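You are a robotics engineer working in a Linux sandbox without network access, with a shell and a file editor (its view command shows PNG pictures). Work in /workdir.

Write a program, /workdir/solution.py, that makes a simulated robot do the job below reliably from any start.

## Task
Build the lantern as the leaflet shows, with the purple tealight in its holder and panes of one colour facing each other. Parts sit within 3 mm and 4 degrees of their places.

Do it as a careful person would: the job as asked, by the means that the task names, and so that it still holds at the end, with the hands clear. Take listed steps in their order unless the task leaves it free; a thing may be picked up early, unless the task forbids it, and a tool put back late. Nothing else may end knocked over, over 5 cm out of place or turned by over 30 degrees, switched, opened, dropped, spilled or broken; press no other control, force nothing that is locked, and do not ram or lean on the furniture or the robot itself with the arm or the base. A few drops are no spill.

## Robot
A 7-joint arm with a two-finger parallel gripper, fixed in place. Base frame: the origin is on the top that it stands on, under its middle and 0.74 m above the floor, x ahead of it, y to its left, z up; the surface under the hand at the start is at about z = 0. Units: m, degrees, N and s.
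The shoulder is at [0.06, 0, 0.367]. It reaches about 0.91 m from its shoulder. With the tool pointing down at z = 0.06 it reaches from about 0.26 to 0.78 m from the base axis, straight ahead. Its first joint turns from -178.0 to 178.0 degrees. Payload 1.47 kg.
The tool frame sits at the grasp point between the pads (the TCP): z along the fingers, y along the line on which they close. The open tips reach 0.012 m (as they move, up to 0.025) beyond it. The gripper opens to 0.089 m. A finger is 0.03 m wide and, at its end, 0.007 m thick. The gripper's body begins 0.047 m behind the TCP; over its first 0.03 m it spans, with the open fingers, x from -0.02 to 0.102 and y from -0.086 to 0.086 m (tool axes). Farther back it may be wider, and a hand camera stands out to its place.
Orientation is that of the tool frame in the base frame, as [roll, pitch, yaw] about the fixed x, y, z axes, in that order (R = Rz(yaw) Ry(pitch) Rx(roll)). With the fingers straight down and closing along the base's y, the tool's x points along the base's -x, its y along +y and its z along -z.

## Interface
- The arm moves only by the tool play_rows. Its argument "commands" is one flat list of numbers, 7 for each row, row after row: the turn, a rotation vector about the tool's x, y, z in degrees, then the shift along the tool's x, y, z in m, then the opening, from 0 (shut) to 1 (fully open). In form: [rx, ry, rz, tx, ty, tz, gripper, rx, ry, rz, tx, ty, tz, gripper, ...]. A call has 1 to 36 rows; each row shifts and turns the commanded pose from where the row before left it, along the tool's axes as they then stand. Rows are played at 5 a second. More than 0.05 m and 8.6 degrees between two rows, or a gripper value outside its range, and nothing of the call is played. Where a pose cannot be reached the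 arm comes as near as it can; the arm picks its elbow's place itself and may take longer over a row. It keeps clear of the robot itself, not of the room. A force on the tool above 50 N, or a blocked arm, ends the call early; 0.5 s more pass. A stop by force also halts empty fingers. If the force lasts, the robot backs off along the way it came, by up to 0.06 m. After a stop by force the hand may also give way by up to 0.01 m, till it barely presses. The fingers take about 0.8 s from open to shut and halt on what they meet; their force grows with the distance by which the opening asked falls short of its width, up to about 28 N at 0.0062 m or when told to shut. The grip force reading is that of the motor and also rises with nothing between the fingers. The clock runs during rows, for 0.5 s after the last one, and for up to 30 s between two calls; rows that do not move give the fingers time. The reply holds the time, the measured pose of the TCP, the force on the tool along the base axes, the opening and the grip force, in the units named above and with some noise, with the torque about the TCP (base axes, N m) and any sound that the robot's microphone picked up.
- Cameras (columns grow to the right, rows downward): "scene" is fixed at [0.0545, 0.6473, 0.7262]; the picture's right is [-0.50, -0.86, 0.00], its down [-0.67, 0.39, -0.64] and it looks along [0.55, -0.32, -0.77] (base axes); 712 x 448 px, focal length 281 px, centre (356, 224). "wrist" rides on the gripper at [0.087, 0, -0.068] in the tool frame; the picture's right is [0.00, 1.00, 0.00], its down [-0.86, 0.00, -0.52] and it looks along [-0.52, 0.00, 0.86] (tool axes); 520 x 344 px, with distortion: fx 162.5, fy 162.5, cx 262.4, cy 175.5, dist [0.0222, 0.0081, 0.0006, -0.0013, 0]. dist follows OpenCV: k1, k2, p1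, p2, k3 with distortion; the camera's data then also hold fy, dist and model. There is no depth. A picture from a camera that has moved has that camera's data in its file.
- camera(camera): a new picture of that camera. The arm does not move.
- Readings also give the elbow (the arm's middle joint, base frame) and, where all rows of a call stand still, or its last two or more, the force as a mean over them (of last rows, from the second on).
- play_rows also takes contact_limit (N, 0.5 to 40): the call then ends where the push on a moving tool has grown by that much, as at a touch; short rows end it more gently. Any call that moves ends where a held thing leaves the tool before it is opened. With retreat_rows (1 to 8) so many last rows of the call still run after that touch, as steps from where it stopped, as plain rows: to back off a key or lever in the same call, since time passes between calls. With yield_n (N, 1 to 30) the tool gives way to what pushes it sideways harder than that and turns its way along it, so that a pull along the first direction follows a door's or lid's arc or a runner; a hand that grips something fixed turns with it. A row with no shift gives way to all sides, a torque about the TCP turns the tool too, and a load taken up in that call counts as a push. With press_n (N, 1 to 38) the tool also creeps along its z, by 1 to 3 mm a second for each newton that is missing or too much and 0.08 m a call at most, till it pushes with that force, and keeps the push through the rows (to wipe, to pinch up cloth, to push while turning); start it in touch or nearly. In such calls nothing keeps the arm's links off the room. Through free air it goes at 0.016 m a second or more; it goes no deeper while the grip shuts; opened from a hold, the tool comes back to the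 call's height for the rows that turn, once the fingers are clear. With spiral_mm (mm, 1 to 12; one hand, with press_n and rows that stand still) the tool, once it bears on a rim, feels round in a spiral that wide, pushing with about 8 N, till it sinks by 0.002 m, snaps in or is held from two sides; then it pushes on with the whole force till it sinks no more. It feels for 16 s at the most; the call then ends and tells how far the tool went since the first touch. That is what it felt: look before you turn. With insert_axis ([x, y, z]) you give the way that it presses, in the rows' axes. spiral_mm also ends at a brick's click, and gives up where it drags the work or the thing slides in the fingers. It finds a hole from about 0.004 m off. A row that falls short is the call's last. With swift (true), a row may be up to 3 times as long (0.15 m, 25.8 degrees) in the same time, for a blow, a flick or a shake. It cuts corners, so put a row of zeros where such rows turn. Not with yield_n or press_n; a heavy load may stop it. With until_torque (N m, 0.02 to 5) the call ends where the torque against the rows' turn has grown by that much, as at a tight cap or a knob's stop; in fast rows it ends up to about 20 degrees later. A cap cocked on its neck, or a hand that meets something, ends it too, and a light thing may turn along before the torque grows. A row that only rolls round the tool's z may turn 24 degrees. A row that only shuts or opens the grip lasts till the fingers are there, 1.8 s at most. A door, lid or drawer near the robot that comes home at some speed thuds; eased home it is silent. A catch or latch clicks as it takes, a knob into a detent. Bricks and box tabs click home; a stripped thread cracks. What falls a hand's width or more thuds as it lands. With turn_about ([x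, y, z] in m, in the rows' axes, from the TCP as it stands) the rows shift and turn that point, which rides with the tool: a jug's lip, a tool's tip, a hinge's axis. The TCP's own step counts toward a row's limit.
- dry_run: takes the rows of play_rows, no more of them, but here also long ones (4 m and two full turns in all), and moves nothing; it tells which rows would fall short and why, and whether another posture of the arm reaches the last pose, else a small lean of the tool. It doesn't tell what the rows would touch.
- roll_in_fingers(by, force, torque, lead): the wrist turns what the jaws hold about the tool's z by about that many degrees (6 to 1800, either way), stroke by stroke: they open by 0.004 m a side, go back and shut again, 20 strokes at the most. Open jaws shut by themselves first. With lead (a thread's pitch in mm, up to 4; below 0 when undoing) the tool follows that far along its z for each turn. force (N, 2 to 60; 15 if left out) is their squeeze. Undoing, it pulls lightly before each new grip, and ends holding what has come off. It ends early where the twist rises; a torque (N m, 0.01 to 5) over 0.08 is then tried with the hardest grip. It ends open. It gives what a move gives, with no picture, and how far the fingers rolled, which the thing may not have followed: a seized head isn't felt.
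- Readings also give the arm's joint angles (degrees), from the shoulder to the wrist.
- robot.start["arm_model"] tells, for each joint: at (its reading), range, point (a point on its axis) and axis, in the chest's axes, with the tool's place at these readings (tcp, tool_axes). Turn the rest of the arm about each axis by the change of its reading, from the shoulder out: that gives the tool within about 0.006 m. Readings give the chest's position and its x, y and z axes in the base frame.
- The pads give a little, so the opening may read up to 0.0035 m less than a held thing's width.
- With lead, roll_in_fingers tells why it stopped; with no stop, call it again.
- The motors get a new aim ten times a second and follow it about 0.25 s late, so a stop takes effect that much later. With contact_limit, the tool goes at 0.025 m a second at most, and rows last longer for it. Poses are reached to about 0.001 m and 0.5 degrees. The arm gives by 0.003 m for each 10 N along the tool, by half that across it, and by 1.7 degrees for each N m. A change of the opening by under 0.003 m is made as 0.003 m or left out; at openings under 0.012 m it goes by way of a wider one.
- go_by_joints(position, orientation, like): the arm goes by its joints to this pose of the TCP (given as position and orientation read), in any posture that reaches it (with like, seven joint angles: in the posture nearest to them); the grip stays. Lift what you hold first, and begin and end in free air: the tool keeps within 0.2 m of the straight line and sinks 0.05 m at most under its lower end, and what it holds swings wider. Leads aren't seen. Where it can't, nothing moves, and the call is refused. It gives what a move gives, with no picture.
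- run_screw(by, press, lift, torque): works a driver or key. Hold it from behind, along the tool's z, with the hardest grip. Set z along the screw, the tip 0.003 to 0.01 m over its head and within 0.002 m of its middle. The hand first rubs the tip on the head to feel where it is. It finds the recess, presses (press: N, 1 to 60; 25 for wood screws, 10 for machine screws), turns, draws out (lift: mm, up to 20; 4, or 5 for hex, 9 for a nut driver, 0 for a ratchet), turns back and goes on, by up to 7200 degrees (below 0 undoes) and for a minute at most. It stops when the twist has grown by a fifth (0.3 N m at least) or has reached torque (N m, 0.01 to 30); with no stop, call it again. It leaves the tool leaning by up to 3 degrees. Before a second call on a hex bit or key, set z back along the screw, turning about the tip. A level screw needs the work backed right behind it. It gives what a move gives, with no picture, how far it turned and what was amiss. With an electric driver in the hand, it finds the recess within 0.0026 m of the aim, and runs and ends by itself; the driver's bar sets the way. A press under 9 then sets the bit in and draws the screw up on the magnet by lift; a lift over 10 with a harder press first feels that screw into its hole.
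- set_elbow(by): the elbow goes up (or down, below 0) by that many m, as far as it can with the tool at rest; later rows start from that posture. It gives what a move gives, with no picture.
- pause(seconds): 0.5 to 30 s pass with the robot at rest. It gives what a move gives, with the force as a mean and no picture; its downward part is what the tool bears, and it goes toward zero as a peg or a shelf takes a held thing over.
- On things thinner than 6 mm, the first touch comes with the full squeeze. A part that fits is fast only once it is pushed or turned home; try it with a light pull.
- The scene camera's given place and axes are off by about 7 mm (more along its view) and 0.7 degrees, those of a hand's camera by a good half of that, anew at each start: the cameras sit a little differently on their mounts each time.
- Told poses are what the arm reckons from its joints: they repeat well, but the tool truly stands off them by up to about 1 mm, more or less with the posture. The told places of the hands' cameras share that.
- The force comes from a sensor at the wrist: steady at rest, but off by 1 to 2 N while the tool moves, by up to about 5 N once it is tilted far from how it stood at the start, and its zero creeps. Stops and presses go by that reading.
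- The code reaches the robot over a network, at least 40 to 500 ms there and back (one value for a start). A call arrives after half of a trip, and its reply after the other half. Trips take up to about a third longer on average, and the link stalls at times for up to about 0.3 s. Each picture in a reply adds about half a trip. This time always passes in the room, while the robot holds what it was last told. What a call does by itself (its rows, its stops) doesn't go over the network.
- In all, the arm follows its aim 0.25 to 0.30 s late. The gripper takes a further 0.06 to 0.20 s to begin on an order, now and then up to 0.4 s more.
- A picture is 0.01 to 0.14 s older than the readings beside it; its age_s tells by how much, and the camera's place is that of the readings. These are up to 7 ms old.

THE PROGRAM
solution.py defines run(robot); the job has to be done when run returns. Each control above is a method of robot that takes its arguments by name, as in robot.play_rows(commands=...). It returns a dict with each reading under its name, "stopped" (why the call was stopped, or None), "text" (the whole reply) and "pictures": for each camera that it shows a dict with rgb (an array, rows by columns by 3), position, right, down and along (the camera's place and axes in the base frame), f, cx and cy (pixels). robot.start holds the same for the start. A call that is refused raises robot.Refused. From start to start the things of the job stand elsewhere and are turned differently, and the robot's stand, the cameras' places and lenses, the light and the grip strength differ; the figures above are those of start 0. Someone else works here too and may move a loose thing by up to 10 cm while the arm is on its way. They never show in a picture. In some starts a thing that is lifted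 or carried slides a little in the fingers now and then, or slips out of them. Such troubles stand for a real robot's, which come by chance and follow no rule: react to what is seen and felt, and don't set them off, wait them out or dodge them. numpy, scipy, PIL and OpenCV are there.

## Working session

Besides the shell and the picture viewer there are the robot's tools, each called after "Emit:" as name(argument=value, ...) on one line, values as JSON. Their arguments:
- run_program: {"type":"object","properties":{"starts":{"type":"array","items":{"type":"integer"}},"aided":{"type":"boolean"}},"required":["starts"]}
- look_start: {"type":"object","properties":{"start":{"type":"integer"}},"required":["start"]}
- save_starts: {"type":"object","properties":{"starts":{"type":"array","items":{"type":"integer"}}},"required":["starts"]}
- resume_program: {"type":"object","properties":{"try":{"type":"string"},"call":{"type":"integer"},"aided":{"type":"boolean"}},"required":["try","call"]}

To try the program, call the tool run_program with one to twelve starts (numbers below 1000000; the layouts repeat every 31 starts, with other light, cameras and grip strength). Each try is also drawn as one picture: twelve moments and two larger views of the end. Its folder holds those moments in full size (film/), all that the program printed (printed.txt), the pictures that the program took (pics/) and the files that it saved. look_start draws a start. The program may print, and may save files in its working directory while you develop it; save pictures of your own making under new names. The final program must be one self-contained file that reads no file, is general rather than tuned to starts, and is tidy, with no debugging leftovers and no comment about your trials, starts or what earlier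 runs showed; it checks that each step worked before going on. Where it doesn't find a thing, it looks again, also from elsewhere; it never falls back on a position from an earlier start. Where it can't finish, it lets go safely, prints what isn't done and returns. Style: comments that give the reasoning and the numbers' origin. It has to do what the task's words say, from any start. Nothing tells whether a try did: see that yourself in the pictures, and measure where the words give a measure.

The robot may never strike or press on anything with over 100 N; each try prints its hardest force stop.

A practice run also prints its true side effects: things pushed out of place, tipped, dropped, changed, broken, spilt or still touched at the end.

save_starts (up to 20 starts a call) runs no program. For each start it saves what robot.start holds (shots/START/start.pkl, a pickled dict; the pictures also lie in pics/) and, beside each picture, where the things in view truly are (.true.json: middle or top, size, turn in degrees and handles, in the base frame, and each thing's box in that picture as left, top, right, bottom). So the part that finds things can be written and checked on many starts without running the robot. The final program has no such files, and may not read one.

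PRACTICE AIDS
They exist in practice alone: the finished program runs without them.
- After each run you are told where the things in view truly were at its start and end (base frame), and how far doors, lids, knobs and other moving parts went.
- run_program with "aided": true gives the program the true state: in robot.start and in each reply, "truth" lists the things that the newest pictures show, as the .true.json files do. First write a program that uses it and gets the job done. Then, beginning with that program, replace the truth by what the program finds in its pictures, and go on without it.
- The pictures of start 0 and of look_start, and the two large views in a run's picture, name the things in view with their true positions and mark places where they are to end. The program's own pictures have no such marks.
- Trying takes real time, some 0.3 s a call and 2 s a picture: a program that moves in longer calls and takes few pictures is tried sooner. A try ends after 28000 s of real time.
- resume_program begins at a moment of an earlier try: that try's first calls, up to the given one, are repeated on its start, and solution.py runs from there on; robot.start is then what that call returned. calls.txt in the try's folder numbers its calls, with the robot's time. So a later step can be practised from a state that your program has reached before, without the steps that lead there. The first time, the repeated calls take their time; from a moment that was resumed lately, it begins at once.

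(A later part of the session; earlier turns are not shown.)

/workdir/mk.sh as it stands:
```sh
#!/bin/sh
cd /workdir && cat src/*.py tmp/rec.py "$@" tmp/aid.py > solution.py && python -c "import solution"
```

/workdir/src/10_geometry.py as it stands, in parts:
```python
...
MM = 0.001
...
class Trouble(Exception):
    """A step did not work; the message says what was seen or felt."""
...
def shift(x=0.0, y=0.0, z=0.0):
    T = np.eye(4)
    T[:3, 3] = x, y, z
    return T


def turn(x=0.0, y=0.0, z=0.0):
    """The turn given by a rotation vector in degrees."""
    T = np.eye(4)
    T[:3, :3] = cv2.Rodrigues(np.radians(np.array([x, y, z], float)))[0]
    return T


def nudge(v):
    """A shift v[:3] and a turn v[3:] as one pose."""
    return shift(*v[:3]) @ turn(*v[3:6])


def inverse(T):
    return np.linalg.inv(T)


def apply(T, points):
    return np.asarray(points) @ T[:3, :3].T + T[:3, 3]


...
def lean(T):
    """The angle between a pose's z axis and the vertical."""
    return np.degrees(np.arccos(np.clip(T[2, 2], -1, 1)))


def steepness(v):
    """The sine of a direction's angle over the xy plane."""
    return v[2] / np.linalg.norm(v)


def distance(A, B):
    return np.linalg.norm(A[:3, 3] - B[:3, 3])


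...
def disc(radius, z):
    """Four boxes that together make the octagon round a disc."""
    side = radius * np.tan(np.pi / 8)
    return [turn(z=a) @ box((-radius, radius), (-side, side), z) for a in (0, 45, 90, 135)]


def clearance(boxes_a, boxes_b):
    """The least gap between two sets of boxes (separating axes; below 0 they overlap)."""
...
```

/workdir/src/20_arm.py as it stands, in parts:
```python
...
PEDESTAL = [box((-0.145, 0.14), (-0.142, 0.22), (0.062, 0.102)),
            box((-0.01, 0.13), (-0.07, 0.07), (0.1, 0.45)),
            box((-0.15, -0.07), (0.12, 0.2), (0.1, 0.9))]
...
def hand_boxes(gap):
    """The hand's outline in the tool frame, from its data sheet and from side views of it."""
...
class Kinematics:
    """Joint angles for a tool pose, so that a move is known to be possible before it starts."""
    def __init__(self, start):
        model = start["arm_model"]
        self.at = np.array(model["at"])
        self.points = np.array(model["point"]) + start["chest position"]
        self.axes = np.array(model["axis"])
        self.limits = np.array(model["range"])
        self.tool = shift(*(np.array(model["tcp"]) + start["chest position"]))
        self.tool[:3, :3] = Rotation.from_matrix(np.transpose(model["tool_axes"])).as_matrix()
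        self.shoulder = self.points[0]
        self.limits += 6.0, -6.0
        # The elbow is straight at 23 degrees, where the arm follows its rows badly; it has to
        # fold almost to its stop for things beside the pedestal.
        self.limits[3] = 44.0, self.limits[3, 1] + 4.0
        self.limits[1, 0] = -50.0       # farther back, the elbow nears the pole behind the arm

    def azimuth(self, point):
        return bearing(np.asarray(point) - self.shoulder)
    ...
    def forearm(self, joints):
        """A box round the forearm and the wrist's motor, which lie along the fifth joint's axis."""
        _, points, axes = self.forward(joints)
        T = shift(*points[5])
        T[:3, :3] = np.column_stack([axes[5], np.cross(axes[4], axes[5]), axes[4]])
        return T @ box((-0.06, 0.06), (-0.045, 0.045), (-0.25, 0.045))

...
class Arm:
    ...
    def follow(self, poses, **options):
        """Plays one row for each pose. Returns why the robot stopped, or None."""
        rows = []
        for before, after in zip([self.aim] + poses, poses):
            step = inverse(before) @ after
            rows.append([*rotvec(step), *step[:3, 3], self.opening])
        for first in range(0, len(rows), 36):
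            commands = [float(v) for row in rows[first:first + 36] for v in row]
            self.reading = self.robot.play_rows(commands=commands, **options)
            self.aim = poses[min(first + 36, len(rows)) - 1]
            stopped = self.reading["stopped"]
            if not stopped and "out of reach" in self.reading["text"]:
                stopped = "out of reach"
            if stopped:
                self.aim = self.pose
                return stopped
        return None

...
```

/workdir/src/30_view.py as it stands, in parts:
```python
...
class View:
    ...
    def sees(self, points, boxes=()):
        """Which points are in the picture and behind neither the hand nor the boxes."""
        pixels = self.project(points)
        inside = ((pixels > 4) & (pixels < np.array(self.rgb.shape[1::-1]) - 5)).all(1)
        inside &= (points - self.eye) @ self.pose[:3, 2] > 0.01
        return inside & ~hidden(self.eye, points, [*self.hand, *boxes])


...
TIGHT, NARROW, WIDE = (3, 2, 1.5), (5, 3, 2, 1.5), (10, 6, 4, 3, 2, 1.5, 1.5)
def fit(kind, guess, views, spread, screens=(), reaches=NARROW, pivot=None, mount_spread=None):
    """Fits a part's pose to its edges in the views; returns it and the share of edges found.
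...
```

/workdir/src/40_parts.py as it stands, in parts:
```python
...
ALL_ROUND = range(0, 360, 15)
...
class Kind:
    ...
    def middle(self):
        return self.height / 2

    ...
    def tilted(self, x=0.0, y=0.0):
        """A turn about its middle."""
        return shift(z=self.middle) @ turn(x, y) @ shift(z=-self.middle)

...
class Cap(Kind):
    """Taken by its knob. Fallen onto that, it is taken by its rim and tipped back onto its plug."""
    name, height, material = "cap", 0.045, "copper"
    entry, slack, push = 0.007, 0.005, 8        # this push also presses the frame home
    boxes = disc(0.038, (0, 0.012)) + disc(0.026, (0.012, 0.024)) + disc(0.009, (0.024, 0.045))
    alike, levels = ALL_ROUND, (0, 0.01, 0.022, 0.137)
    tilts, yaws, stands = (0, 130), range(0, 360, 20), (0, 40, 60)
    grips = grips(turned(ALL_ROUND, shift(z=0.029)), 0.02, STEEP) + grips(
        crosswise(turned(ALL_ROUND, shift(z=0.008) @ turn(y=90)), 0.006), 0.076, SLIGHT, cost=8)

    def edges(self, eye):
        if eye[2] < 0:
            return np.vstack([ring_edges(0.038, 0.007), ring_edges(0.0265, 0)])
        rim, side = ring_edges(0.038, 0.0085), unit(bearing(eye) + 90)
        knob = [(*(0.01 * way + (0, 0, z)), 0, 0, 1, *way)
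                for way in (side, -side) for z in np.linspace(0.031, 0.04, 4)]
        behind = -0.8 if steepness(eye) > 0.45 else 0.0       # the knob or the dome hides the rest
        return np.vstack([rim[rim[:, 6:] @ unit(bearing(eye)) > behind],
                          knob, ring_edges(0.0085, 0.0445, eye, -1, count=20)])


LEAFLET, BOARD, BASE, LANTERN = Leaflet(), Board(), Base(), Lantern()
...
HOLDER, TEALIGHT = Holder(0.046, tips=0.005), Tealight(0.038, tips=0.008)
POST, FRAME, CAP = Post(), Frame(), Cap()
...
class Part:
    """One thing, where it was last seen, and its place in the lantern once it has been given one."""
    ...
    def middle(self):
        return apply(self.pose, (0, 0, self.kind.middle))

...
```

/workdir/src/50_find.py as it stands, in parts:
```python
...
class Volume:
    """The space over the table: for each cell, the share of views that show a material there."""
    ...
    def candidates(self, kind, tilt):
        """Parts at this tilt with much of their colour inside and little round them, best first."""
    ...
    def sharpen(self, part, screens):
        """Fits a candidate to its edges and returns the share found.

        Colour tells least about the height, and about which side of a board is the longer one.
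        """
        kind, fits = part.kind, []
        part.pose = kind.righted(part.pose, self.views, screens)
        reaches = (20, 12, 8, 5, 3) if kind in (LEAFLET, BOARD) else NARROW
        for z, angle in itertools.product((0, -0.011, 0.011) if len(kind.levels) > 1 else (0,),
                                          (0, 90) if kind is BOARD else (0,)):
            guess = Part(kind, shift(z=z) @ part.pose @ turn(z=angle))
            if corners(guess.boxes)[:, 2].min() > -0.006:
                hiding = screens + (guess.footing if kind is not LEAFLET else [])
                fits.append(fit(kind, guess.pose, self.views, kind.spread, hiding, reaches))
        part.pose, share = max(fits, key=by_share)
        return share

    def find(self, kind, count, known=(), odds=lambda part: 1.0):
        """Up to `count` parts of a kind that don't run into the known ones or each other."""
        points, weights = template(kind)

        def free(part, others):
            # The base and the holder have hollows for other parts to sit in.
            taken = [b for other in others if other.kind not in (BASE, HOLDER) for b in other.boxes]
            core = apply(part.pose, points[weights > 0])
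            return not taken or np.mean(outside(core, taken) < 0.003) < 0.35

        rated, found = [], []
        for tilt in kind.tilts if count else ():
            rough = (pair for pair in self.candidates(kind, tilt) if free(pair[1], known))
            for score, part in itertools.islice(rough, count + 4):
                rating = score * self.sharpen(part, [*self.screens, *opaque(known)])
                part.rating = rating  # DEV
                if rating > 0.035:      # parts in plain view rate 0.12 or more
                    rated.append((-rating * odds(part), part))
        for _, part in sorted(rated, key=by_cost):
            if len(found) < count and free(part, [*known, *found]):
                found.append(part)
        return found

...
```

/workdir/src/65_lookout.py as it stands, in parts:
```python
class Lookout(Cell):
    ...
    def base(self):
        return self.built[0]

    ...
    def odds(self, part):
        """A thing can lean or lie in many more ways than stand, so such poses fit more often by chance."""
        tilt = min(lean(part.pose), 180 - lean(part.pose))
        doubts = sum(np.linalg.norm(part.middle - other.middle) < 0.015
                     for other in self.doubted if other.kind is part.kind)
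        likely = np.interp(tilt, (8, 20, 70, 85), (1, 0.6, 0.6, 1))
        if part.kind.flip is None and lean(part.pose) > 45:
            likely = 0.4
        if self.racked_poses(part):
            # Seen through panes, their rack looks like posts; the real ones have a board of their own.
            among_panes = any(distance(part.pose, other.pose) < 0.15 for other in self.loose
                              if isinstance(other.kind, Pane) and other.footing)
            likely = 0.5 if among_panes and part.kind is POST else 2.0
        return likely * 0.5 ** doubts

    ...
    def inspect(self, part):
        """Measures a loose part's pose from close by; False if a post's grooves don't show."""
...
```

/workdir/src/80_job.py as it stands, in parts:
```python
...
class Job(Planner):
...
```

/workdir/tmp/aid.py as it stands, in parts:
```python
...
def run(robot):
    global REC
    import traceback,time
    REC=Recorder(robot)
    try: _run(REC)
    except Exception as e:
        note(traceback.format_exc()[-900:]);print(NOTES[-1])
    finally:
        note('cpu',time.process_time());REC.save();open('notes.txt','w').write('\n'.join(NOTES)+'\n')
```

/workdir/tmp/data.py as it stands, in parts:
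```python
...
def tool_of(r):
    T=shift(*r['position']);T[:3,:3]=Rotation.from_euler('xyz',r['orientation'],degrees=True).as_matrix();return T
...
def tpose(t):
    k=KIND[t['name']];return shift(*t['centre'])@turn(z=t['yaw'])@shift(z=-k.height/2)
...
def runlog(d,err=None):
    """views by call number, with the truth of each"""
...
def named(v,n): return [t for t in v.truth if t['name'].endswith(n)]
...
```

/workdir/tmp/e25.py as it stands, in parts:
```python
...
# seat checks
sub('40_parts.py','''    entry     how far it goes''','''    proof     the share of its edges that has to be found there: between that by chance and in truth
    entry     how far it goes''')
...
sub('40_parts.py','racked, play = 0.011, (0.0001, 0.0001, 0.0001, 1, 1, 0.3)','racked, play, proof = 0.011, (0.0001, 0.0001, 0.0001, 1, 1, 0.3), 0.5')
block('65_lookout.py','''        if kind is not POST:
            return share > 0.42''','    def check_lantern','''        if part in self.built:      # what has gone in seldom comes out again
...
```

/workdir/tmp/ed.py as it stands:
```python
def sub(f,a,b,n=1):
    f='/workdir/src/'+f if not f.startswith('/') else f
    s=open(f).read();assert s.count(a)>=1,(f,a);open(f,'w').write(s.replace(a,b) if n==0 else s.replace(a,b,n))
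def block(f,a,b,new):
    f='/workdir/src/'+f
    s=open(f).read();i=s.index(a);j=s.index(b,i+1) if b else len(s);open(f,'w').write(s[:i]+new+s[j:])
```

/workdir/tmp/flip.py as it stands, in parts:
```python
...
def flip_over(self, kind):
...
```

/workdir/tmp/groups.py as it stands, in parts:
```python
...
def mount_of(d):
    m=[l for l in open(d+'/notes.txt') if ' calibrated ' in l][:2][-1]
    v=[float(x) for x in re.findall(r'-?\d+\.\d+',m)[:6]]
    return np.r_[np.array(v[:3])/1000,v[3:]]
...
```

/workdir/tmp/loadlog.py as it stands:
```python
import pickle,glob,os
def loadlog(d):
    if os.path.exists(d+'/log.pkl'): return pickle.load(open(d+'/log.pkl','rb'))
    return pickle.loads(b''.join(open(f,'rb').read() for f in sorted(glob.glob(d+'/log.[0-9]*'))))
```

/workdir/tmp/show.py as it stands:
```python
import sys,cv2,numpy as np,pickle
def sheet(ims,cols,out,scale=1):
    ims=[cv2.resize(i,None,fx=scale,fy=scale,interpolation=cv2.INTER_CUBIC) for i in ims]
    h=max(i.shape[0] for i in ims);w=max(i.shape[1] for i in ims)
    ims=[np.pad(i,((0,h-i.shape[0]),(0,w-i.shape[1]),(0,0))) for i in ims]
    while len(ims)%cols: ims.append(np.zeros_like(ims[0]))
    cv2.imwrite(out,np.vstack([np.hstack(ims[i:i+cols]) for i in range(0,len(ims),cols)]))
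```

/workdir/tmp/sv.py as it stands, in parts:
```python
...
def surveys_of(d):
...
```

```bash
cd /workdir/tmp && sleep 420; cat sv.out | grep -v '\[\]' | tail -n +5; wc -l sv.out; pgrep -f sv.py | wc -l; cat > t7.py <<'E'
from sv import *
def cands(run,kind,n=0):
    c,start,vs,truth=list(surveys_of('/workdir/runs/'+run))[n]
    class R: pass
    R.start=start;j=Job(R);vol=Volume(vs,j.table,PEDESTAL)
    ts=[t for t in truth if KIND[t['name']] is kind]
    for sc,p in itertools.islice(vol.candidates(kind,0),3 if kind is CAP else 14):
        e=lambda:min(((p.middle-t['centre'])*1000 for t in ts),key=np.linalg.norm).round()
        e0=e();s=vol.sharpen(p,PEDESTAL);print('%.2f'%sc,e0,'%.2f'%s,e(),'L%.0f'%lean(p.pose),[round(steepness(apply(inverse(p.pose),v.eye)),2).item() for v in vs if v.sees(p.middle[None])[0]] if kind is CAP else '')
if __name__=='__main__':
    cands('019_start15',CAP);cands('020_start10',CAP,3);cands('020_start14',POST)
E
OMP_NUM_THREADS=1 python t7.py
```

```text
/020_start9 19 12 44s ['chimney cap [0.259, 0.519, 0.032] tilt0 e16']
/020_start9 105 11 43s ['chimney cap [0.259, 0.519, 0.032] tilt0 e14']
/020_start9 257 9 43s ['chimney cap [0.259, 0.519, 0.032] tilt0 e24']
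025_start40 21 12 46s ['chimney cap [0.259, 0.519, 0.032] tilt0 e16']
025_start40 113 11 43s ['chimney cap [0.259, 0.519, 0.032] tilt0 e18']
027_start72 22 12 47s ['candle holder L165/15 r0.28']
027_start37 129 12 47s ['candle holder L89/90 r0.49']
027_start72 115 12 41s ['candle holder L89/90 r0.49']
027_start37 271 12 48s ['candle holder L90/90 r0.42', 'purple tealight L100/90 r0.24', 'purple tealight [0.394, 0.478, 0.018] tilt90 e923']
027_start72 266 12 48s ['candle holder L89/90 r0.48', 'purple tealight L87/90 r0.32']
48 sv.out
0
0.31 [  8.  13. -10.] 0.47 [  5.  12. -13.] L4 [0.4, 0.55, 0.79, 0.97, 0.71, 0.67]
0.26 [ 272. -535.   12.] 0.47 [ 272. -535.   10.] L9 [0.76, 0.94, 0.82, 0.65, 0.79, 0.91, 0.98, 0.89]
0.09 [ 156. -475.  128.] 0.29 [ 154. -475.  117.] L3 [0.8, 0.72, 0.72, 0.91, 0.98]
0.36 [  6.  12. -10.] 0.51 [ 4.  6. -6.] L2 [0.43, 0.62, 0.93, 0.85, 0.68, 0.7, 0.62]
0.28 [-200. -517.   12.] 0.60 [-203. -515.    8.] L5 [0.83, 0.94, 0.72, 0.57, 0.7, 0.83, 0.94, 0.92]
0.07 [-196. -266.   12.] 0.46 [-199. -267.    3.] L14 [0.78, 0.95, 0.84, 0.52, 0.66, 0.86, 0.93]
0.37 [ 2. -6. 11.] 0.48 [ 1. -1. 12.] L0 
0.26 [-153. -300.  -11.] 0.35 [-152. -300.  -12.] L4 
0.25 [-185. -336.  -11.] 0.34 [-184. -335.  -16.] L3 
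0.22 [-0. -1. 11.] 0.76 [ 1. -2. -1.] L0 
0.21 [ 5.  0. 11.] 0.65 [ 2. -0. -1.] L0 
0.21 [ 44.   5. -11.] 0.47 [ 51.   2. -16.] L17 
0.20 [-405. -154.  -11.] 0.35 [-406. -156.  -10.] L3 
0.20 [-394. -166.  -11.] 0.35 [-395. -165.  -12.] L0 
0.19 [ -64. -220.   11.] 0.36 [ -65. -221.   -6.] L2 
0.18 [-421. -242.   -1.] 0.28 [-421. -243.  -17.] L2 
0.18 [-372. -195.  -11.] 0.36 [-375. -194.  -13.] L3 
0.17 [-467. -165.  -11.] 0.24 [-468. -165.  -12.] L3 
0.17 [-5.  1. -1.] 0.75 [ 0. -2. -1.] L1 
0.16 [ 52. -37. -11.] 0.35 [ 57. -38. -11.] L4 
```

```bash
cd /workdir/tmp && for k in tealight cap holder; do grep -h "found $k" ../runs/02[025]*/notes.txt | awk '{printf "%.2f\n",$4}' | sort | head -12 | tr '\n' ' '; echo; done; python - <<'E'
from ed import *
sub('65_lookout.py','likely = 0.4','likely = 0.3')
sub('50_find.py','itertools.islice(rough, count + 4)','itertools.islice(rough, 3 + count * (1 if tilt else 3))')
sub('50_find.py','''        for z, angle in itertools.product((0, -0.011''','''        # A flat thing looks much the same anywhere along the line of sight.
        sight = sum((view.eye - part.middle for view in self.views
                     if kind.flip is None and view.sees(part.middle[None])[0]), np.array([0, 0, MM]))
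        for z, angle in itertools.product((0, -0.011''')
sub('50_find.py','guess = Part(kind, shift(z=z) @','guess = Part(kind, shift(*z * sight / sight[2]) @')
E
sed -i 's/;cands(.020_start14.,POST)/;cands("020_start9",CAP,2);cands("025_start40",CAP,1)/' t7.py; OMP_NUM_THREADS=1 python t7.py
```

```text
0.39 0.40 0.43 0.44 0.45 0.50 0.51 0.55 0.55 0.57 0.58 0.61 
0.17 0.17 0.18 0.18 0.18 0.18 0.18 0.18 0.18 0.18 0.18 0.18 
0.20 0.22 0.23 0.25 0.26 0.28 0.28 0.28 0.29 0.30 0.31 0.32 
0.31 [  8.  13. -10.] 0.47 [  5.  12. -13.] L4 [0.4, 0.55, 0.79, 0.97, 0.71, 0.67]
0.26 [ 272. -535.   12.] 0.47 [ 272. -535.   10.] L9 [0.76, 0.94, 0.82, 0.65, 0.79, 0.91, 0.98, 0.89]
0.09 [ 156. -475.  128.] 0.28 [ 155. -473.  137.] L5 [0.75, 0.74, 0.75, 0.93, 0.96]
0.36 [  6.  12. -10.] 0.82 [-1.  1. -0.] L1 [0.47, 0.65, 0.95, 0.84, 0.69, 0.72, 0.64]
0.28 [-200. -517.   12.] 0.46 [-202. -516.   13.] L9 [0.8, 0.92, 0.72, 0.6, 0.74, 0.86, 0.96, 0.93]
0.07 [-196. -266.   12.] 0.44 [-199. -267.    3.] L14 [0.78, 0.95, 0.84, 0.52, 0.67, 0.86, 0.93]
0.33 [12. -6. 12.] 0.80 [ 2.  1. -1.] L1 [0.46, 0.58, 0.79, 0.98, 0.86, 0.79]
0.26 [ 236. -398.   12.] 0.52 [ 239. -397.   11.] L2 [0.73, 0.94, 0.86, 0.64, 0.77, 0.91, 0.94, 0.83]
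0.09 [ 172. -362.  128.] 0.42 [ 172. -360.  116.] L1 [0.61, 0.81, 0.76, 0.74, 0.92, 0.93]
0.32 [  2.  14. -10.] 0.82 [-1. -0.  1.] L1 [0.54, 0.72, 0.96, 0.84, 0.81, 0.86, 0.77]
0.28 [ 238. -398.   12.] 0.51 [ 238. -397.   11.] L2 [0.89, 0.88, 0.66, 0.52, 0.66, 0.79, 0.92, 0.94]
0.07 [ 166. -370.  128.] 0.50 [ 166. -371.  139.] L2 [0.75, 0.78, 0.71, 0.92, 0.9]
```

```bash
cd /workdir/tmp && cat > t8.py <<'E'
from sv import *
NEW=CAP.boxes;OLD=disc(0.038, (0, 0.024)) + disc(0.009, (0.024, 0.045));E0=CAP.edges
def toned(eye):
    r=E0(eye);r[np.hypot(r[:,0],r[:,1])<.03,6:]=0;return r
def one(d):
  for c,start,vs,truth in surveys_of(d):
    class R: pass
    ts=[t for t in truth if KIND[t['name']] is CAP and t['centre'][2]<.04]
    if not ts: continue
    R.start=start;j=Job(R);vol=Volume(vs,j.table,PEDESTAL);o=[]
    for bx,tone in ((NEW,None),(OLD,None),(NEW,(1,-1,0))):
        CAP.boxes,CAP.tone,CAP.edges=bx,tone,toned if tone else E0;r=[]
        for sc,p in itertools.islice(vol.candidates(CAP,0),2):
            s=vol.sharpen(p,PEDESTAL);r.append((np.linalg.norm(p.middle-ts[0]['centre'])*1000,sc*s))
        r.sort();o.append('e%2.0f %.2f/%.2f'%(*r[0],r[-1][1]))
    print(d[-11:],c,*o,flush=True)
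if __name__=='__main__':
    import multiprocessing as mp
    cv2.setNumThreads(1)
    with mp.Pool(2) as p: p.map(one,['/workdir/runs/'+f[3:-4] for f in sorted(glob.glob('sv_0*.pkl'))],1)
E
OMP_NUM_THREADS=1 python t8.py > t8.out; python - <<'E'
import re,numpy as np
A=np.array([[float(x) for m in re.findall(r'e ?(\d+) ([\d.]+)/([\d.]+)',l) for x in m] for l in open('/workdir/tmp/t8.out')])
for k in (0,3,6): print(np.sort(A[:,k])[-8:],np.sort(A[:,k+1]/A[:,k+2])[:8].round(2))
E
```

```text
[ 3.  3.  4.  4.  4.  4.  5. 18.] [1.25 1.43 1.47 1.5  1.5  1.62 1.62 1.69]
[3. 3. 3. 4. 4. 4. 5. 9.] [1.55 1.73 1.78 1.86 1.91 2.   2.09 2.1 ]
[4. 4. 4. 4. 4. 5. 5. 7.] [1.43 2.   2.12 2.22 2.22 2.25 2.29 2.29]
```

```bash
cd /workdir/tmp && cat > t9.py <<'E'
from t8 import *
for d in sorted(glob.glob('/workdir/runs/025_*'))+['/workdir/runs/027_start77']:
    if not os.path.exists(d+'/log.00'): continue
    V,e,L=runlog(d,mount_of(d))
    class R: start=L[0][2]
    j=Job(R);j.built=[Part(BASE,shift(2,2))];o=[]
    for l in open(d+'/notes.txt'):
        if 'measured cap' in l or 'sits cap' in l or 'looked cap' in l:
            n=int(l.split()[0]);vs=[V[k] for k in V if k<=n][-3:];t=[t for v in vs for t in named(v,'cap')][0];o.append('|'+l.split()[1][0])
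            for tone in None,(1,-1,0),(1,-1.3,0):
                CAP.tone,CAP.edges=tone,toned if tone else E0;T=tpose(t)
                if 'sits' in l: T,s=fit(CAP,T,vs,CAP.play,(),TIGHT)
                else: T,s=max((fit(CAP,shift(.002,.002,.002)@T@turn(z=a)@CAP.tilted(t['tilt']),vs,(.005,.005,.005,20,20,1)) for a in range(0,360,45)),key=by_share)
                o.append('%.2f/%.1f/%.0f'%(s,np.linalg.norm(Part(CAP,T).middle-t['centre'])*1000,lean(T)-t['tilt']))
    print(d[-2:],*o)
E
OMP_NUM_THREADS=1 python t9.py
```

```text
32 |m 0.91/0.6/0 0.89/0.7/0 0.89/0.5/0 |m 0.93/0.6/0 0.76/0.7/0 0.90/0.7/0 |s 0.86/0.6/0 0.47/0.3/0 0.81/0.5/0
37 |m 0.95/0.7/0 0.79/0.8/0 0.92/1.0/0 |s 0.75/0.3/0 0.49/0.3/0 0.64/0.3/0
40 |m 0.83/1.0/1 0.69/1.2/0 0.83/1.3/0 |s 0.86/0.1/0 0.47/0.1/0 0.70/0.2/0
41 |m 0.92/0.7/0 0.83/1.0/0 0.88/0.7/0 |s 0.77/0.2/0 0.49/0.1/0 0.72/0.1/0
64 |m 0.94/1.3/-0 0.86/1.0/-1 0.89/1.0/-1 |s 0.81/0.8/0 0.47/0.5/0 0.64/0.5/0
70 |m 0.86/1.5/0 0.77/1.9/1 0.81/1.8/0 |s 0.71/0.8/0 0.34/0.6/0 0.42/0.6/0
71 |m 0.88/1.4/0 0.78/1.4/1 0.81/1.6/0 |s 0.72/0.5/0 0.47/0.1/0 0.60/0.2/0
72 |m 0.90/0.8/0 0.83/1.2/1 0.88/1.1/0 |s 0.81/0.2/0 0.47/0.2/0 0.63/0.3/0
77 |m 0.88/0.7/0 0.85/0.8/1 0.88/0.9/0 |s 0.72/0.5/0 0.41/0.2/0 0.60/0.2/0
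77 |m 0.91/0.8/0 0.88/1.0/1 0.88/0.9/0 |l 0.44/2.7/3 0.73/0.6/2 0.70/0.5/2
```

```bash
cd /workdir/tmp && sed -i 's/None,(1,-1,0),(1,-1.3,0)/(1,-1.5,0),(1,-1.7,0),(1,-1,-.8)/' t9.py; sed -i 's/((NEW,None),(OLD,None),(NEW,(1,-1,0)))/((NEW,(1,-1.5,0)),)/' t8.py; export OMP_NUM_THREADS=1; python t9.py; python t8.py > t8.out;python - <<'E'
import re,numpy as np
A=np.array([[float(x) for m in re.findall(r'e ?(\d+) ([\d.]+)/([\d.]+)',l) for x in m] for l in open('/workdir/tmp/t8.out')])
for k in (0,): print(np.sort(A[:,k])[-8:],np.sort(A[:,k+1]/A[:,k+2])[:8].round(2))
E
```

```text
32 |m 0.86/0.5/0 0.84/0.5/0 0.84/0.5/0 |m 0.84/0.7/0 0.83/0.7/0 0.83/0.7/0 |s 0.81/0.5/0 0.82/0.5/0 0.82/0.5/0
37 |m 0.87/1.0/0 0.82/0.9/0 0.86/1.0/0 |s 0.68/0.3/0 0.63/0.3/0 0.70/0.3/0
40 |m 0.81/1.3/0 0.80/1.3/0 0.81/1.3/0 |s 0.73/0.2/0 0.76/0.2/0 0.78/0.2/0
41 |m 0.86/0.7/0 0.85/0.6/1 0.87/0.7/0 |s 0.72/0.1/0 0.71/0.1/0 0.73/0.2/0
64 |m 0.87/1.0/-1 0.86/1.0/-1 0.87/1.0/-1 |s 0.69/0.5/0 0.71/0.6/0 0.74/0.6/0
70 |m 0.78/1.7/0 0.76/1.7/0 0.77/1.7/0 |s 0.56/0.7/0 0.59/0.7/0 0.64/0.8/0
71 |m 0.80/1.6/0 0.77/1.6/0 0.79/1.6/0 |s 0.61/0.2/0 0.60/0.2/0 0.63/0.2/0
72 |m 0.86/1.1/0 0.85/1.0/0 0.87/1.1/0 |s 0.70/0.3/0 0.71/0.4/0 0.73/0.4/0
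77 |m 0.86/0.8/0 0.81/0.8/0 0.84/0.9/0 |s 0.72/0.3/0 0.74/0.3/0 0.80/0.3/0
77 |m 0.86/0.9/0 0.83/0.9/0 0.85/0.9/0 |l 0.68/0.6/2 0.59/0.8/1 0.65/0.5/1
[3. 3. 3. 3. 4. 4. 4. 7.] [1.22 1.7  1.93 2.08 2.1  2.11 2.17 2.18]
```

```bash
cd /workdir/tmp && python - <<'E'
from ed import *
sub('40_parts.py','name, height, material = "cap", 0.045, "copper"','name, height, material, tone = "cap", 0.045, "copper", (1.0, -1.0, -0.8)')
sub('40_parts.py','alike, levels = ALL_ROUND, (0, 0.01, 0.022, 0.137)','alike, levels, proof = ALL_ROUND, (0, 0.01, 0.022, 0.137), 0.5')
sub('40_parts.py','0, 0, 1, *way)','0, 0, 1, 0, 0, 0)')
E
cat > flipjob.py <<'E'
_survey = Job.survey
TODO = [HOLDER, TEALIGHT, CAP]
def survey(self, stagger):
    _survey(self, stagger)
    if TODO:
        flip_over(self, TODO[0]); TODO.pop(0); self.stuck = -1
        raise Trouble('flipped on purpose')
Job.survey = survey
_build_in = Job.build_in
def build_in(self, kind):
    if kind is POST: raise SystemError('enough')
    _build_in(self, kind)
Job.build_in = build_in
E
cd ..; ./mk.sh tmp/flip.py tmp/flipjob.py; sed -i 's/format_exc()\[-900:\]/format_exc()[-300:]/' tmp/aid.py;  ./mk.sh tmp/flip.py tmp/flipjob.py
```

```text
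(no output)
```

Emit:
run_program(starts=[72,77,37,70], aided=true)

```text
start 72: the program ran to its end; ended at 1593 s after 670 calls; force stops 0; side effects: none; picture: runs/028_start72/film.png
truly, at the start (base frame, m): lantern base middle [0.501, 0.051, 0.013], turned -122.0 degrees; corner post middle [0.784, 0.236, 0.076], turned 45.0 degrees; orange pane middle [0.385, -0.1, 0.062], turned -48.0 degrees; corner post middle [0.745, 0.198, 0.076], turned 135.0 degrees; green pane middle [0.305, -0.172, 0.062], turned -48.0 degrees; corner post middle [0.707, 0.16, 0.076], turned 45.0 degrees; orange pane middle [0.345, -0.136, 0.062], turned -48.0 degrees; corner post middle [0.669, 0.121, 0.076], turned 135.0 degrees; green pane middle [0.265, -0.209, 0.062], turned -48.0 degrees; candle holder middle [0.486, 0.244, 0.012], turned -141.0 degrees; purple tealight middle [0.579, 0.162, 0.015], turned 153.0 degrees; top frame middle [0.24, -0.064, 0.022], turned -138.0 degrees; chimney cap middle [0.691, 0.317, 0.032], turned 174.0 degrees; lantern leaflet middle [0.628, -0.146, 0.133], turned -132.0 degrees; pane board middle [0.275, -0.102, 0.014], turned -138.0 degrees
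truly, at the end (base frame, m): lantern base middle [0.501, 0.051, 0.013], turned -122.0 degrees; corner post middle [0.784, 0.236, 0.076], turned 45.0 degrees; orange pane middle [0.385, -0.1, 0.062], turned -48.0 degrees; corner post middle [0.745, 0.198, 0.076], turned 135.0 degrees; green pane middle [0.305, -0.172, 0.062], turned -48.0 degrees; corner post middle [0.707, 0.16, 0.076], turned 45.0 degrees; orange pane middle [0.345, -0.136, 0.062], turned -48.0 degrees; corner post middle [0.669, 0.121, 0.076], turned 135.0 degrees; green pane middle [0.265, -0.209, 0.062], turned -48.0 degrees; candle holder middle [0.412, 0.331, 0.007], turned 32.0 degrees; purple tealight middle [0.378, 0.159, 0.008], turned 26.0 degrees; top frame middle [0.24, -0.064, 0.022], turned -138.0 degrees; chimney cap middle [0.482, 0.031, 0.046], turned 81.0 degrees
Setback: flipped on purpose.
Setback: flipped on purpose.
Setback: flipped on purpose.
Setback: there is no way to bring a holder to its place.
Setback: there is no way to bring a holder to its place.
Setback: there is no way to bring a holder to its place.
Setback: there is no way to bring a holder to its place.
Setback: there is no way to bring a holder to its place.
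Setback: there is no way to bring a holder to its place.
Setback: there is no way to bring a holder to its place.
Setback: there is no way to bring a holder to its place.
Setback: there is no way to bring a holder to its place.
Not done; still to go in: holder, tealight, post, post, post, post, orange pane, orange pane, green pane, green pane, top frame, cap.

start 77: the program ran to its end; ended at 1701 s after 834 calls; force stops 0; side effects: none; picture: runs/028_start77/film.png
truly, at the start (base frame, m): lantern base middle [0.326, 0.289, 0.013], turned -153.0 degrees; corner post middle [0.395, 0.618, 0.076], turned 82.0 degrees; orange pane middle [0.367, 0.106, 0.062], turned -1.0 degrees; corner post middle [0.387, 0.564, 0.076], turned 172.0 degrees; green pane middle [0.366, -0.002, 0.062], turned -1.0 degrees; corner post middle [0.38, 0.511, 0.076], turned 82.0 degrees; orange pane middle [0.366, 0.052, 0.062], turned -1.0 degrees; corner post middle [0.373, 0.457, 0.076], turned 172.0 degrees; green pane middle [0.365, -0.056, 0.062], turned -1.0 degrees; candle holder middle [0.342, 0.591, 0.016], turned 159.0 degrees; purple tealight middle [0.25, 0.556, 0.017], turned -58.0 degrees; top frame middle [0.242, 0.025, 0.022], turned -91.0 degrees; chimney cap middle [0.227, 0.658, 0.032], turned -124.0 degrees; lantern leaflet middle [0.574, 0.254, 0.133], turned -92.0 degrees; pane board middle [0.294, 0.024, 0.014], turned -91.0 degrees; red t-shirt middle [0.32, -0.207, 0.027], its own corners (two of the hem, then the upper outer ends) [[0.294, -0.284, 0.005], [0.217, -0.129, 0.006], [0.345, -0.143, 0.005], [0.333, -0.228, 0.005]], the middle of its top edge [0.347, -0.14, 0.006], 19% lying open
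truly, at the end (base frame, m): lantern base middle [0.326, 0.289, 0.013], turned -153.0 degrees; corner post middle [0.395, 0.618, 0.076], turned 82.0 degrees; orange pane middle [0.367, 0.106, 0.062], turned -1.0 degrees; corner post middle [0.387, 0.564, 0.076], turned 172.0 degrees; green pane middle [0.366, -0.002, 0.062], turned -1.0 degrees; corner post middle [0.38, 0.511, 0.076], turned 82.0 degrees; orange pane middle [0.366, 0.052, 0.062], turned -1.0 degrees; corner post middle [0.373, 0.457, 0.076], turned 172.0 degrees; green pane middle [0.365, -0.056, 0.062], turned -1.0 degrees; candle holder middle [0.34, 0.59, 0.016], turned 158.0 degrees; purple tealight middle [0.25, 0.556, 0.017], turned -58.0 degrees; top frame middle [0.242, 0.025, 0.022], turned -91.0 degrees; chimney cap middle [0.227, 0.658, 0.032], turned -124.0 degrees; post board middle [0.293, 0.55, 0.013], turned -98.0 degrees; lantern leaflet middle [0.574, 0.254, 0.133], turned -92.0 degrees
Setback: the holder found nothing to rest on.
Setback: the holder found nothing to rest on.
Setback: the holder found nothing to rest on.
Setback: the holder found nothing to rest on.
Setback: the holder found nothing to rest on.
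Setback: the holder found nothing to rest on.
Setback: the holder found nothing to rest on.
Setback: the holder found nothing to rest on.
Setback: the holder found nothing to rest on.
Not done; still to go in: holder, tealight, post, post, post, post, orange pane, orange pane, green pane, green pane, top frame, cap.

start 37: the program ran to its end; ended at 1803 s after 698 calls; force stops 0; side effects: none; picture: runs/028_start37/film.png
truly, at the start (base frame, m): lantern base middle [0.35, 0.051, 0.013], turned 1.0 degrees; corner post middle [0.677, 0.201, 0.076], turned 45.0 degrees; orange pane middle [0.3, -0.168, 0.062], turned -44.0 degrees; corner post middle [0.639, 0.162, 0.076], turned 135.0 degrees; green pane middle [0.225, -0.245, 0.062], turned -44.0 degrees; corner post middle [0.601, 0.124, 0.076], turned 45.0 degrees; orange pane middle [0.262, -0.206, 0.062], turned -44.0 degrees; corner post middle [0.563, 0.086, 0.076], turned 135.0 degrees; green pane middle [0.187, -0.284, 0.062], turned -44.0 degrees; candle holder middle [0.667, 0.27, 0.013], turned 42.0 degrees; purple tealight middle [0.537, 0.172, 0.017], turned -176.0 degrees; top frame middle [0.154, -0.14, 0.022], turned -134.0 degrees; chimney cap middle [0.535, 0.288, 0.032], turned -40.0 degrees; post board middle [0.555, 0.208, 0.013], turned -135.0 degrees; lantern leaflet middle [0.553, -0.164, 0.133], turned -135.0 degrees
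truly, at the end (base frame, m): lantern base middle [0.35, 0.051, 0.013], turned 1.0 degrees; corner post middle [0.677, 0.201, 0.076], turned 45.0 degrees; orange pane middle [0.3, -0.168, 0.062], turned -44.0 degrees; corner post middle [0.639, 0.162, 0.076], turned 135.0 degrees; corner post middle [0.601, 0.124, 0.076], turned 45.0 degrees; orange pane middle [0.262, -0.206, 0.062], turned -44.0 degrees; corner post middle [0.563, 0.086, 0.076], turned 135.0 degrees; candle holder middle [0.395, 0.343, 0.007], turned 10.0 degrees; purple tealight middle [0.464, 0.479, 0.008], turned -138.0 degrees; top frame middle [0.154, -0.14, 0.022], turned -134.0 degrees; chimney cap middle [0.354, 0.046, 0.043], turned -126.0 degrees; post board middle [0.555, 0.208, 0.013], turned -135.0 degrees
Setback: flipped on purpose.
Setback: flipped on purpose.
Setback: flipped on purpose.
Setback: there is no way to bring a holder to its place.
Setback: there is no way to bring a holder to its place.
Setback: there is no way to bring a holder to its place.
Setback: there is no way to bring a holder to its place.
Setback: there is no way to bring a holder to its place.
Setback: there is no way to bring a holder to its place.
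Setback: there is no way to bring a holder to its place.
Setback: there is no way to bring a holder to its place.
Setback: there is no way to bring a holder to its place.
Not done; still to go in: holder, tealight, post, post, post, post, orange pane, orange pane, green pane, green pane, top frame, cap.

start 70: the program ran to its end; ended at 1669 s after 827 calls; force stops 0; side effects: none; picture: runs/028_start70/film.png
truly, at the start (base frame, m): lantern base middle [0.3, 0.276, 0.013], turned 47.0 degrees; corner post middle [0.387, 0.621, 0.076], turned 90.0 degrees; orange pane middle [0.357, 0.104, 0.062], turned -1.0 degrees; corner post middle [0.387, 0.567, 0.076], turned -180.0 degrees; green pane middle [0.356, -0.004, 0.062], turned -1.0 degrees; corner post middle [0.387, 0.513, 0.076], turned 90.0 degrees; orange pane middle [0.356, 0.05, 0.062], turned -1.0 degrees; corner post middle [0.387, 0.459, 0.076], turned -180.0 degrees; green pane middle [0.355, -0.058, 0.062], turned -1.0 degrees; candle holder middle [0.217, 0.476, 0.016], turned 90.0 degrees; purple tealight middle [0.304, 0.502, 0.017], turned -64.0 degrees; top frame middle [0.232, 0.023, 0.022], turned -91.0 degrees; chimney cap middle [0.268, 0.627, 0.032], turned 166.0 degrees; lantern leaflet middle [0.553, 0.297, 0.133], turned -89.0 degrees; pane board middle [0.284, 0.023, 0.014], turned -91.0 degrees
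truly, at the end (base frame, m): lantern base middle [0.3, 0.276, 0.013], turned 47.0 degrees; corner post middle [0.387, 0.621, 0.076], turned 90.0 degrees; orange pane middle [0.357, 0.104, 0.062], turned -1.0 degrees; corner post middle [0.387, 0.567, 0.076], turned -180.0 degrees; green pane middle [0.356, -0.004, 0.062], turned -1.0 degrees; corner post middle [0.387, 0.513, 0.076], turned 90.0 degrees; orange pane middle [0.356, 0.05, 0.062], turned -1.0 degrees; corner post middle [0.387, 0.459, 0.076], turned -180.0 degrees; green pane middle [0.355, -0.058, 0.062], turned -1.0 degrees; candle holder middle [0.217, 0.479, 0.016], turned 83.0 degrees; purple tealight middle [0.304, 0.502, 0.017], turned -64.0 degrees; top frame middle [0.232, 0.023, 0.022], turned -91.0 degrees; chimney cap middle [0.268, 0.627, 0.032], turned 166.0 degrees; post board middle [0.295, 0.54, 0.013], turned -90.0 degrees; lantern leaflet middle [0.553, 0.297, 0.133], turned -89.0 degrees
Setback: the jaws did not close on the holder as they should.
Setback: the holder found nothing to rest on.
Setback: the holder found nothing to rest on.
Setback: the arm stopped on its way (out of reach).
Setback: the holder found nothing to rest on.
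Setback: the holder found nothing to rest on.
Setback: the holder found nothing to rest on.
Setback: the holder found nothing to rest on.
Setback: the arm stopped on its way (out of reach).
Not done; still to go in: holder, tealight, post, post, post, post, orange pane, orange pane, green pane, green pane, top frame, cap.
```

```bash
cd /workdir/runs && for s in 72 37; do awk '/SETBACK/{n++} n==3' 028_start$s/notes.txt | grep -v 'found [pogf]\|found top' | cut -c1-100 | uniq -c | head -24; done;  for s in 77 70; do grep -v 'found\b.*<\|plans\|calib' 028_start$s/notes.txt | cut -c1-120 | head -22; done
```

```text
      1 352 SETBACK flipped on purpose
      1 371 found base 0.44/<-1 -1 0 L0/0 y-0.0>
      1 371 calibrated [0.5 0.5 -15.8] [0.0 -0.3 -0.1] 0.94 <-1 0 0 L0/0 y0.1>
      1 371 found holder 0.38844132 <-1 -1 1 L178/180>
      1 371 found tealight 0.46264288 <-1 0 -1 L179/180>
      1 371 found cap 0.080226064 <15 -2 8 L10/130>
      1 380 calibrated [-1.1 0.8 -15.7] [0.0 -0.1 0.0] 0.96 <-1 0 0 L0/0 y-0.0>
      1 386 measured holder 1.00 <-1 0 0 L179/180> 3
      1 386   usual 1.00 <-1 0 0 L180/180>
      2 386   plans 0
      1 386   plans 86 8.92
      9 386   plans 0
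      1 386   plans 114 9.11
      9 386   plans 0
      1 386   plans 71 9.15
      9 386   plans 0
      1 359 SETBACK flipped on purpose
      1 380 found base 0.51/<0 1 0 L0/0 y0.4>
      1 380 calibrated [-0.0 0.0 6.8] [-0.1 0.2 -0.2] 0.99 <0 1 0 L0/0 y0.4>
      1 380 found holder 0.39740562 <0 0 1 L178/180>
      1 380 found tealight 0.4087752 <-1 0 2 L165/180>
      1 380 found cap 0.08530263 <-6 -3 6 L9/136>
      1 389 calibrated [-0.7 0.6 6.4] [0.0 0.2 -0.2] 0.87 <0 0 0 L0/0 y0.4>
      1 395 measured holder 0.96 <0 0 0 L179/180> 3
      1 395   usual 0.99 <0 1 0 L180/180>
      2 395   plans 0
      1 395   plans 228 8.87
      9 395   plans 0
      1 395   plans 13 12.67
      1 395   plans 0
      1 395   plans 150 8.87
     11 395   plans 0
42 measured holder 0.82 <0 -1 1 L3/0> 3
42   usual 0.74 <0 -1 0 L0/0>
42 pick holder tool lean 30.00 in part 30.00 at target 60.00 drop 0.00
47   expect [1.7 -0.3 -0.3] 0.87
49   gripped 45.20 [0.4 -0.1 0.5] [0.3 0.1 -0.1] [-0.1 0.0 0.3 -0.3 0.0 0.0]
71 SETBACK the holder found nothing to rest on
88   try 0 0 height 0.70 [0.4 0.2 -0.5]
130 measured holder 0.82 <0 -1 1 L3/0> 3
130   usual 0.67 <0 -1 0 L0/0>
130 pick holder tool lean 30.00 in part 30.00 at target 60.00 drop 0.00
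135   expect [1.4 0.2 -0.4] 0.84
145   gripped 45.60 [0.8 -0.1 -0.6] [-0.1 -0.1 0.2] [0.0 -0.3 -0.3 0.4 -0.3 0.2]
171 SETBACK the holder found nothing to rest on
188   try 0 0 height 0.10 [-0.1 0.3 -0.6]
228 measured holder 0.83 <1 -1 1 L2/0> 3
228   usual 0.73 <1 -1 0 L0/0>
228 pick holder tool lean 30.00 in part 30.00 at target 60.00 drop 0.00
233   expect [1.3 -0.3 -0.0] 0.92
238   gripped 45.20 [-0.3 0.1 0.1] [-0.1 -0.0 0.0] [-0.3 -0.3 0.2 0.1 -0.2 0.0]
256 SETBACK the holder found nothing to rest on
275   try 0 0 height -0.10 [0.7 0.8 -0.2]
315 measured holder 0.81 <0 -1 1 L2/0> 3
35 measured holder 0.77 <-1 1 1 L2/0> 3
35   usual 0.71 <-1 1 0 L0/0>
35 pick holder tool lean 60.00 in part 60.00 at target 30.00 drop 0.00
42   expect [0.3 0.3 -0.0] 0.49
52   gripped 0.00 [37.5 0.1 -22.4] [0.2 0.1 0.0] [-0.1 -0.1 0.1 -0.1 0.0 0.0]
52 SETBACK the jaws did not close on the holder as they should
94 measured holder 0.75 <-1 2 1 L3/0> 3
94   usual 0.68 <-1 1 0 L0/0>
94 pick holder tool lean 30.00 in part 30.00 at target 60.00 drop 0.00
99   expect [1.4 -1.1 -0.6] 0.95
109   gripped 46.10 [0.8 -0.7 -0.5] [0.5 -0.2 0.3] [0.2 0.2 0.2 -0.3 0.3 -0.1]
132 SETBACK the holder found nothing to rest on
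158   try 0 0 height -0.10 [0.3 0.0 -0.6]
197 measured holder 0.79 <-1 1 1 L2/0> 3
197   usual 0.74 <-1 1 0 L0/0>
197 pick holder tool lean 30.00 in part 30.00 at target 60.00 drop 0.00
202   expect [0.8 -0.8 -0.4] 0.93
210   gripped 46.10 [-0.3 0.1 0.0] [-0.2 0.2 0.0] [0.3 -0.4 0.3 0.5 0.4 0.0]
237 SETBACK the holder found nothing to rest on
256   try 0 0 height 0.50 [0.9 -0.1 -0.3]
294 measured holder 0.74 <-1 2 0 L2/0> 3
294   usual 0.73 <-1 2 0 L0/0>
```

```bash
cd /workdir/tmp && cat > lg.py <<'E'
from data import *
L=loadlog('/workdir/runs/'+sys.argv[1])
for i in range(int(sys.argv[2]),int(sys.argv[3])+1):
    n,k,r=L[i]
    if isinstance(r,str): print(i,n,r[:150]);continue
    if n=='camera': print(i,n);continue
    print(i,n[:4],len(k.get('commands',[]))//7,k.get('contact_limit',''),(np.array(r['position'])*1000).round(),r['force'],'%.0f'%(r['finger_gap']*1000),np.round(r['joint angles']).astype(int).tolist() if len(sys.argv)>4 else '',(r['stopped'] or '')[:60],[l[:200] for l in r['text'].split('\n') if 'short' in l or 'reach' in l][:1] or '')
E
python lg.py 028_start77 66 71; python lg.py 028_start70 41 46 j; python - <<'E'
from data import *
L=loadlog('/workdir/runs/028_start70');print(L[43][2]['text'][:600])
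E
```

```text
66 play 1  [ 39. 495.  45.] [0.7, 0.7, -1.2] 45   
67 play 1  [ 39. 496.  45.] [0.5, 0.7, -1.1] 45   
68 play 1  [ 39. 496.  45.] [0.3, 0.9, -1.4] 45   
69 play 13 4 [ 39. 496.  32.] [0.3, 0.6, -1.1] 45   
70 play 1 9 [ 39. 496.  32.] [0.2, 0.9, -0.9] 45   
71 play 28 4 [ 39. 496.  32.] [0.4, 0.6, -0.9] 45   
41 play 6 10 [213. 464.  83.] [0.1, -0.5, 0.1] 66 [66, 56, 2, 143, -6, -78, -4]  
42 camera
43 play 16 6 [213. 464.  82.] [0.2, -0.4, 0.3] 66 [66, 56, 2, 143, -6, -78, -4]  
44 play 6  [213. 464.  82.] [0.2, -0.5, 0.3] 66 [66, 56, 2, 143, -6, -78, -4]  ["out of reach, approached as far as the arm can: row 1 (row 1: the arm would meet the robot's body; short by 0.004 m and 0.0 degrees)"]
45 play 6  [213. 464.  82.] [0.2, -0.6, 0.3] 66 [66, 56, 2, 143, -6, -78, -4]  ["out of reach, approached as far as the arm can: row 1 (row 1: the arm would meet the robot's body; short by 0.004 m and 0.0 degrees)"]
46 play 6  [213. 464.  82.] [0.2, -0.5, 0.3] 66 [66, 56, 2, 143, -6, -78, -4]  ["out of reach, approached as far as the arm can: row 1 (row 1: the arm would meet the robot's body; short by 0.004 m and 0.0 degrees)"]
t: 105.2
position: [0.2126, 0.4642, 0.0823]
orientation: [-179.7, -60.1, 74.9]
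force: [0.2, -0.4, 0.3]
wrist_torque: [0.03, 0.06, 0.11]
finger_gap: 0.0659
gripper_force: 0.0
joint angles: [66.4, 55.7, 2.4, 142.7, -5.6, -78.1, -4.1]
elbow: [0.1671, 0.2501, 0.489]
joints allow a turn about the tool's z of: [0.0, 0.0]
chest position: [-0.0001, -0.0001, 0.367]
chest axes: [[1.0, 0.0, 0.0], [0.0, 1.0, 0.0], [0.0, 0.0, 1.0]]
```

```bash
cd /workdir/tmp && python lg.py 028_start77 68 71 j;  cat > t10.py <<'E'
from data import *
rows=[]
for d in sorted(glob.glob('/workdir/runs/02[5678]_*')):
    if not os.path.exists(d+'/log.00'): continue
    L=loadlog(d);K=Kinematics(L[0][2]);last=L[0][2];seen=set()
    for i,(n,k,r) in enumerate(L):
        if isinstance(r,str):
            if r[:60] not in seen: print(d[-11:],i,'REF',np.round(k['like']),r[:110]);seen.add(r[:60])
            continue
        if 'joint angles' not in r: continue
        q=np.array(r['joint angles']);T=tool_of(r);short=0
        if n=='play_rows' and not r['stopped']:
            A=tool_of(last)
            for c in np.reshape(k['commands'],(-1,7)): A=A@nudge(np.r_[c[3:6],c[:3]])
            short=distance(A,T)
        c=clearance(T@hand_boxes(.05)[-1],K.forearm(q))
        if short>.005 and tuple(np.round(q/10)) not in seen: print(d[-11:],i,'SHORT %.0f'%(short*1000),q.round(),'%.0f'%(c*1000),T[:3,3]);seen.add(tuple(np.round(q/10)))
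        rows.append([*q,c]);last=r
A=np.array(rows)
for a in range(-180,180,30):
    m=(A[:,6]>=a)&(A[:,6]<a+30);print(a,A[m,5].min(),A[m,5].max(),'%.0f'%(A[m,7].min()*1000))
print(K.limits)
E
python t10.py
```

```text
68 play 1  [ 39. 496.  45.] [0.3, 0.9, -1.4] 45 [29, 104, 57, 136, -5, -78, -84]  
69 play 13 4 [ 39. 496.  32.] [0.3, 0.6, -1.1] 45 [21, 118, 61, 135, -8, -76, -100]  
70 play 1 9 [ 39. 496.  32.] [0.2, 0.9, -0.9] 45 [21, 117, 61, 135, -8, -76, -100]  
71 play 28 4 [ 39. 496.  32.] [0.4, 0.6, -0.9] 45 [21, 117, 61, 135, -8, -76, -100]  
026_start70 62 REF [114.  53. -24.  89. -60.  64.  45.] it found no way there; nothing moved
027_start77 47 REF [114.  51. -52. 102. -79.  10. 134.] it found no way there; nothing moved
028_start70 43 SHORT 44 [ 66.  56.   2. 143.  -6. -78.  -4.] 30 [0.21 0.46 0.08]
028_start70 130 SHORT 12 [   3.  117.   56.  146.   -7.  -72. -109.] 30 [0.09 0.46 0.05]
028_start70 321 SHORT 14 [ 88.  57.  -4. 147.  -6. -84.   2.] 30 [0.09 0.46 0.08]
028_start70 518 SHORT 11 [ 20. 112.  57. 145.  -8. -82. -96.] 30 [0.04 0.46 0.06]
028_start70 527 SHORT 10 [  16.  118.   58.  144.   -9.  -81. -102.] 30 [0.04 0.45 0.05]
028_start70 531 REF [ 90.  19.   6. 164.   7. -63.  -2.] it found no way there; nothing moved
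028_start77 71 SHORT 28 [  21.  117.   61.  135.   -8.  -76. -100.] 30 [0.04 0.5  0.03]
028_start77 159 SHORT 23 [ 91.  58.   4. 140.   4. -78.  -2.] 30 [0.04 0.5  0.07]
-180 74.4 75.1 30
-150 -12.9 80.7 30
-120 -82.5 70.3 30
-90 -84.3 76.8 30
-60 -33.3 91.9 30
-30 -84.9 90.7 30
0 -87.6 107.3 30
30 -41.1 99.3 30
60 3.6 107.9 30
90 -4.8 116.5 30
120 12.9 125.8 30
150 11.4 111.4 30
[[-169.  169.]
 [ -50.  112.]
 [-169.  169.]
 [  44.  179.]
 [-169.  169.]
 [ -89.  172.]
 [-169.  169.]]
```

```bash
cd /workdir/tmp && python - <<'E'
from ed import *
sub('20_arm.py','''behind the arm
''','''behind the arm
        self.limits[5, 0] = -64.0       # from about -75 on, the hand meets the forearm
''')
sub('20_arm.py','''            if not stopped and "out of reach" in self.reading["text"]:
''','''            # Guarded rows fall short without a word; under their guards the arm gives by 3 mm at most.
            short = "contact_limit" in options and distance(self.pose, self.aim) > 0.008
            if not stopped and (short or "out of reach" in self.reading["text"]):
''')
sub('65_lookout.py','''        if part.kind.flip is None and lean(part.pose) > 45:
            likely = 0.3
''','')
sub('65_lookout.py','tilt = min(lean(part.pose), 180 - lean(part.pose))','tilt = min(lean(part.pose), 45 if part.kind.flip is None else 180 - lean(part.pose))')
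E
python - <<'E'
s=open('/workdir/tmp/flipjob.py').read()
s=s.replace("    if TODO:\n","    if len(TODO) == 3: TODO[:] = [CAP] if abs(self.base.middle[1]) < .1 else [HOLDER, TEALIGHT]\n    if TODO:\n")
s=s.replace("    if kind is POST: raise","    if kind is POST:\n        self.inspect([p for p in self.loose if p.kind is CAP][0]); raise")
open('/workdir/tmp/flipjob.py','w').write(s)
E
cd ..; ./mk.sh tmp/flip.py tmp/flipjob.py
```

```text
(no output)
```

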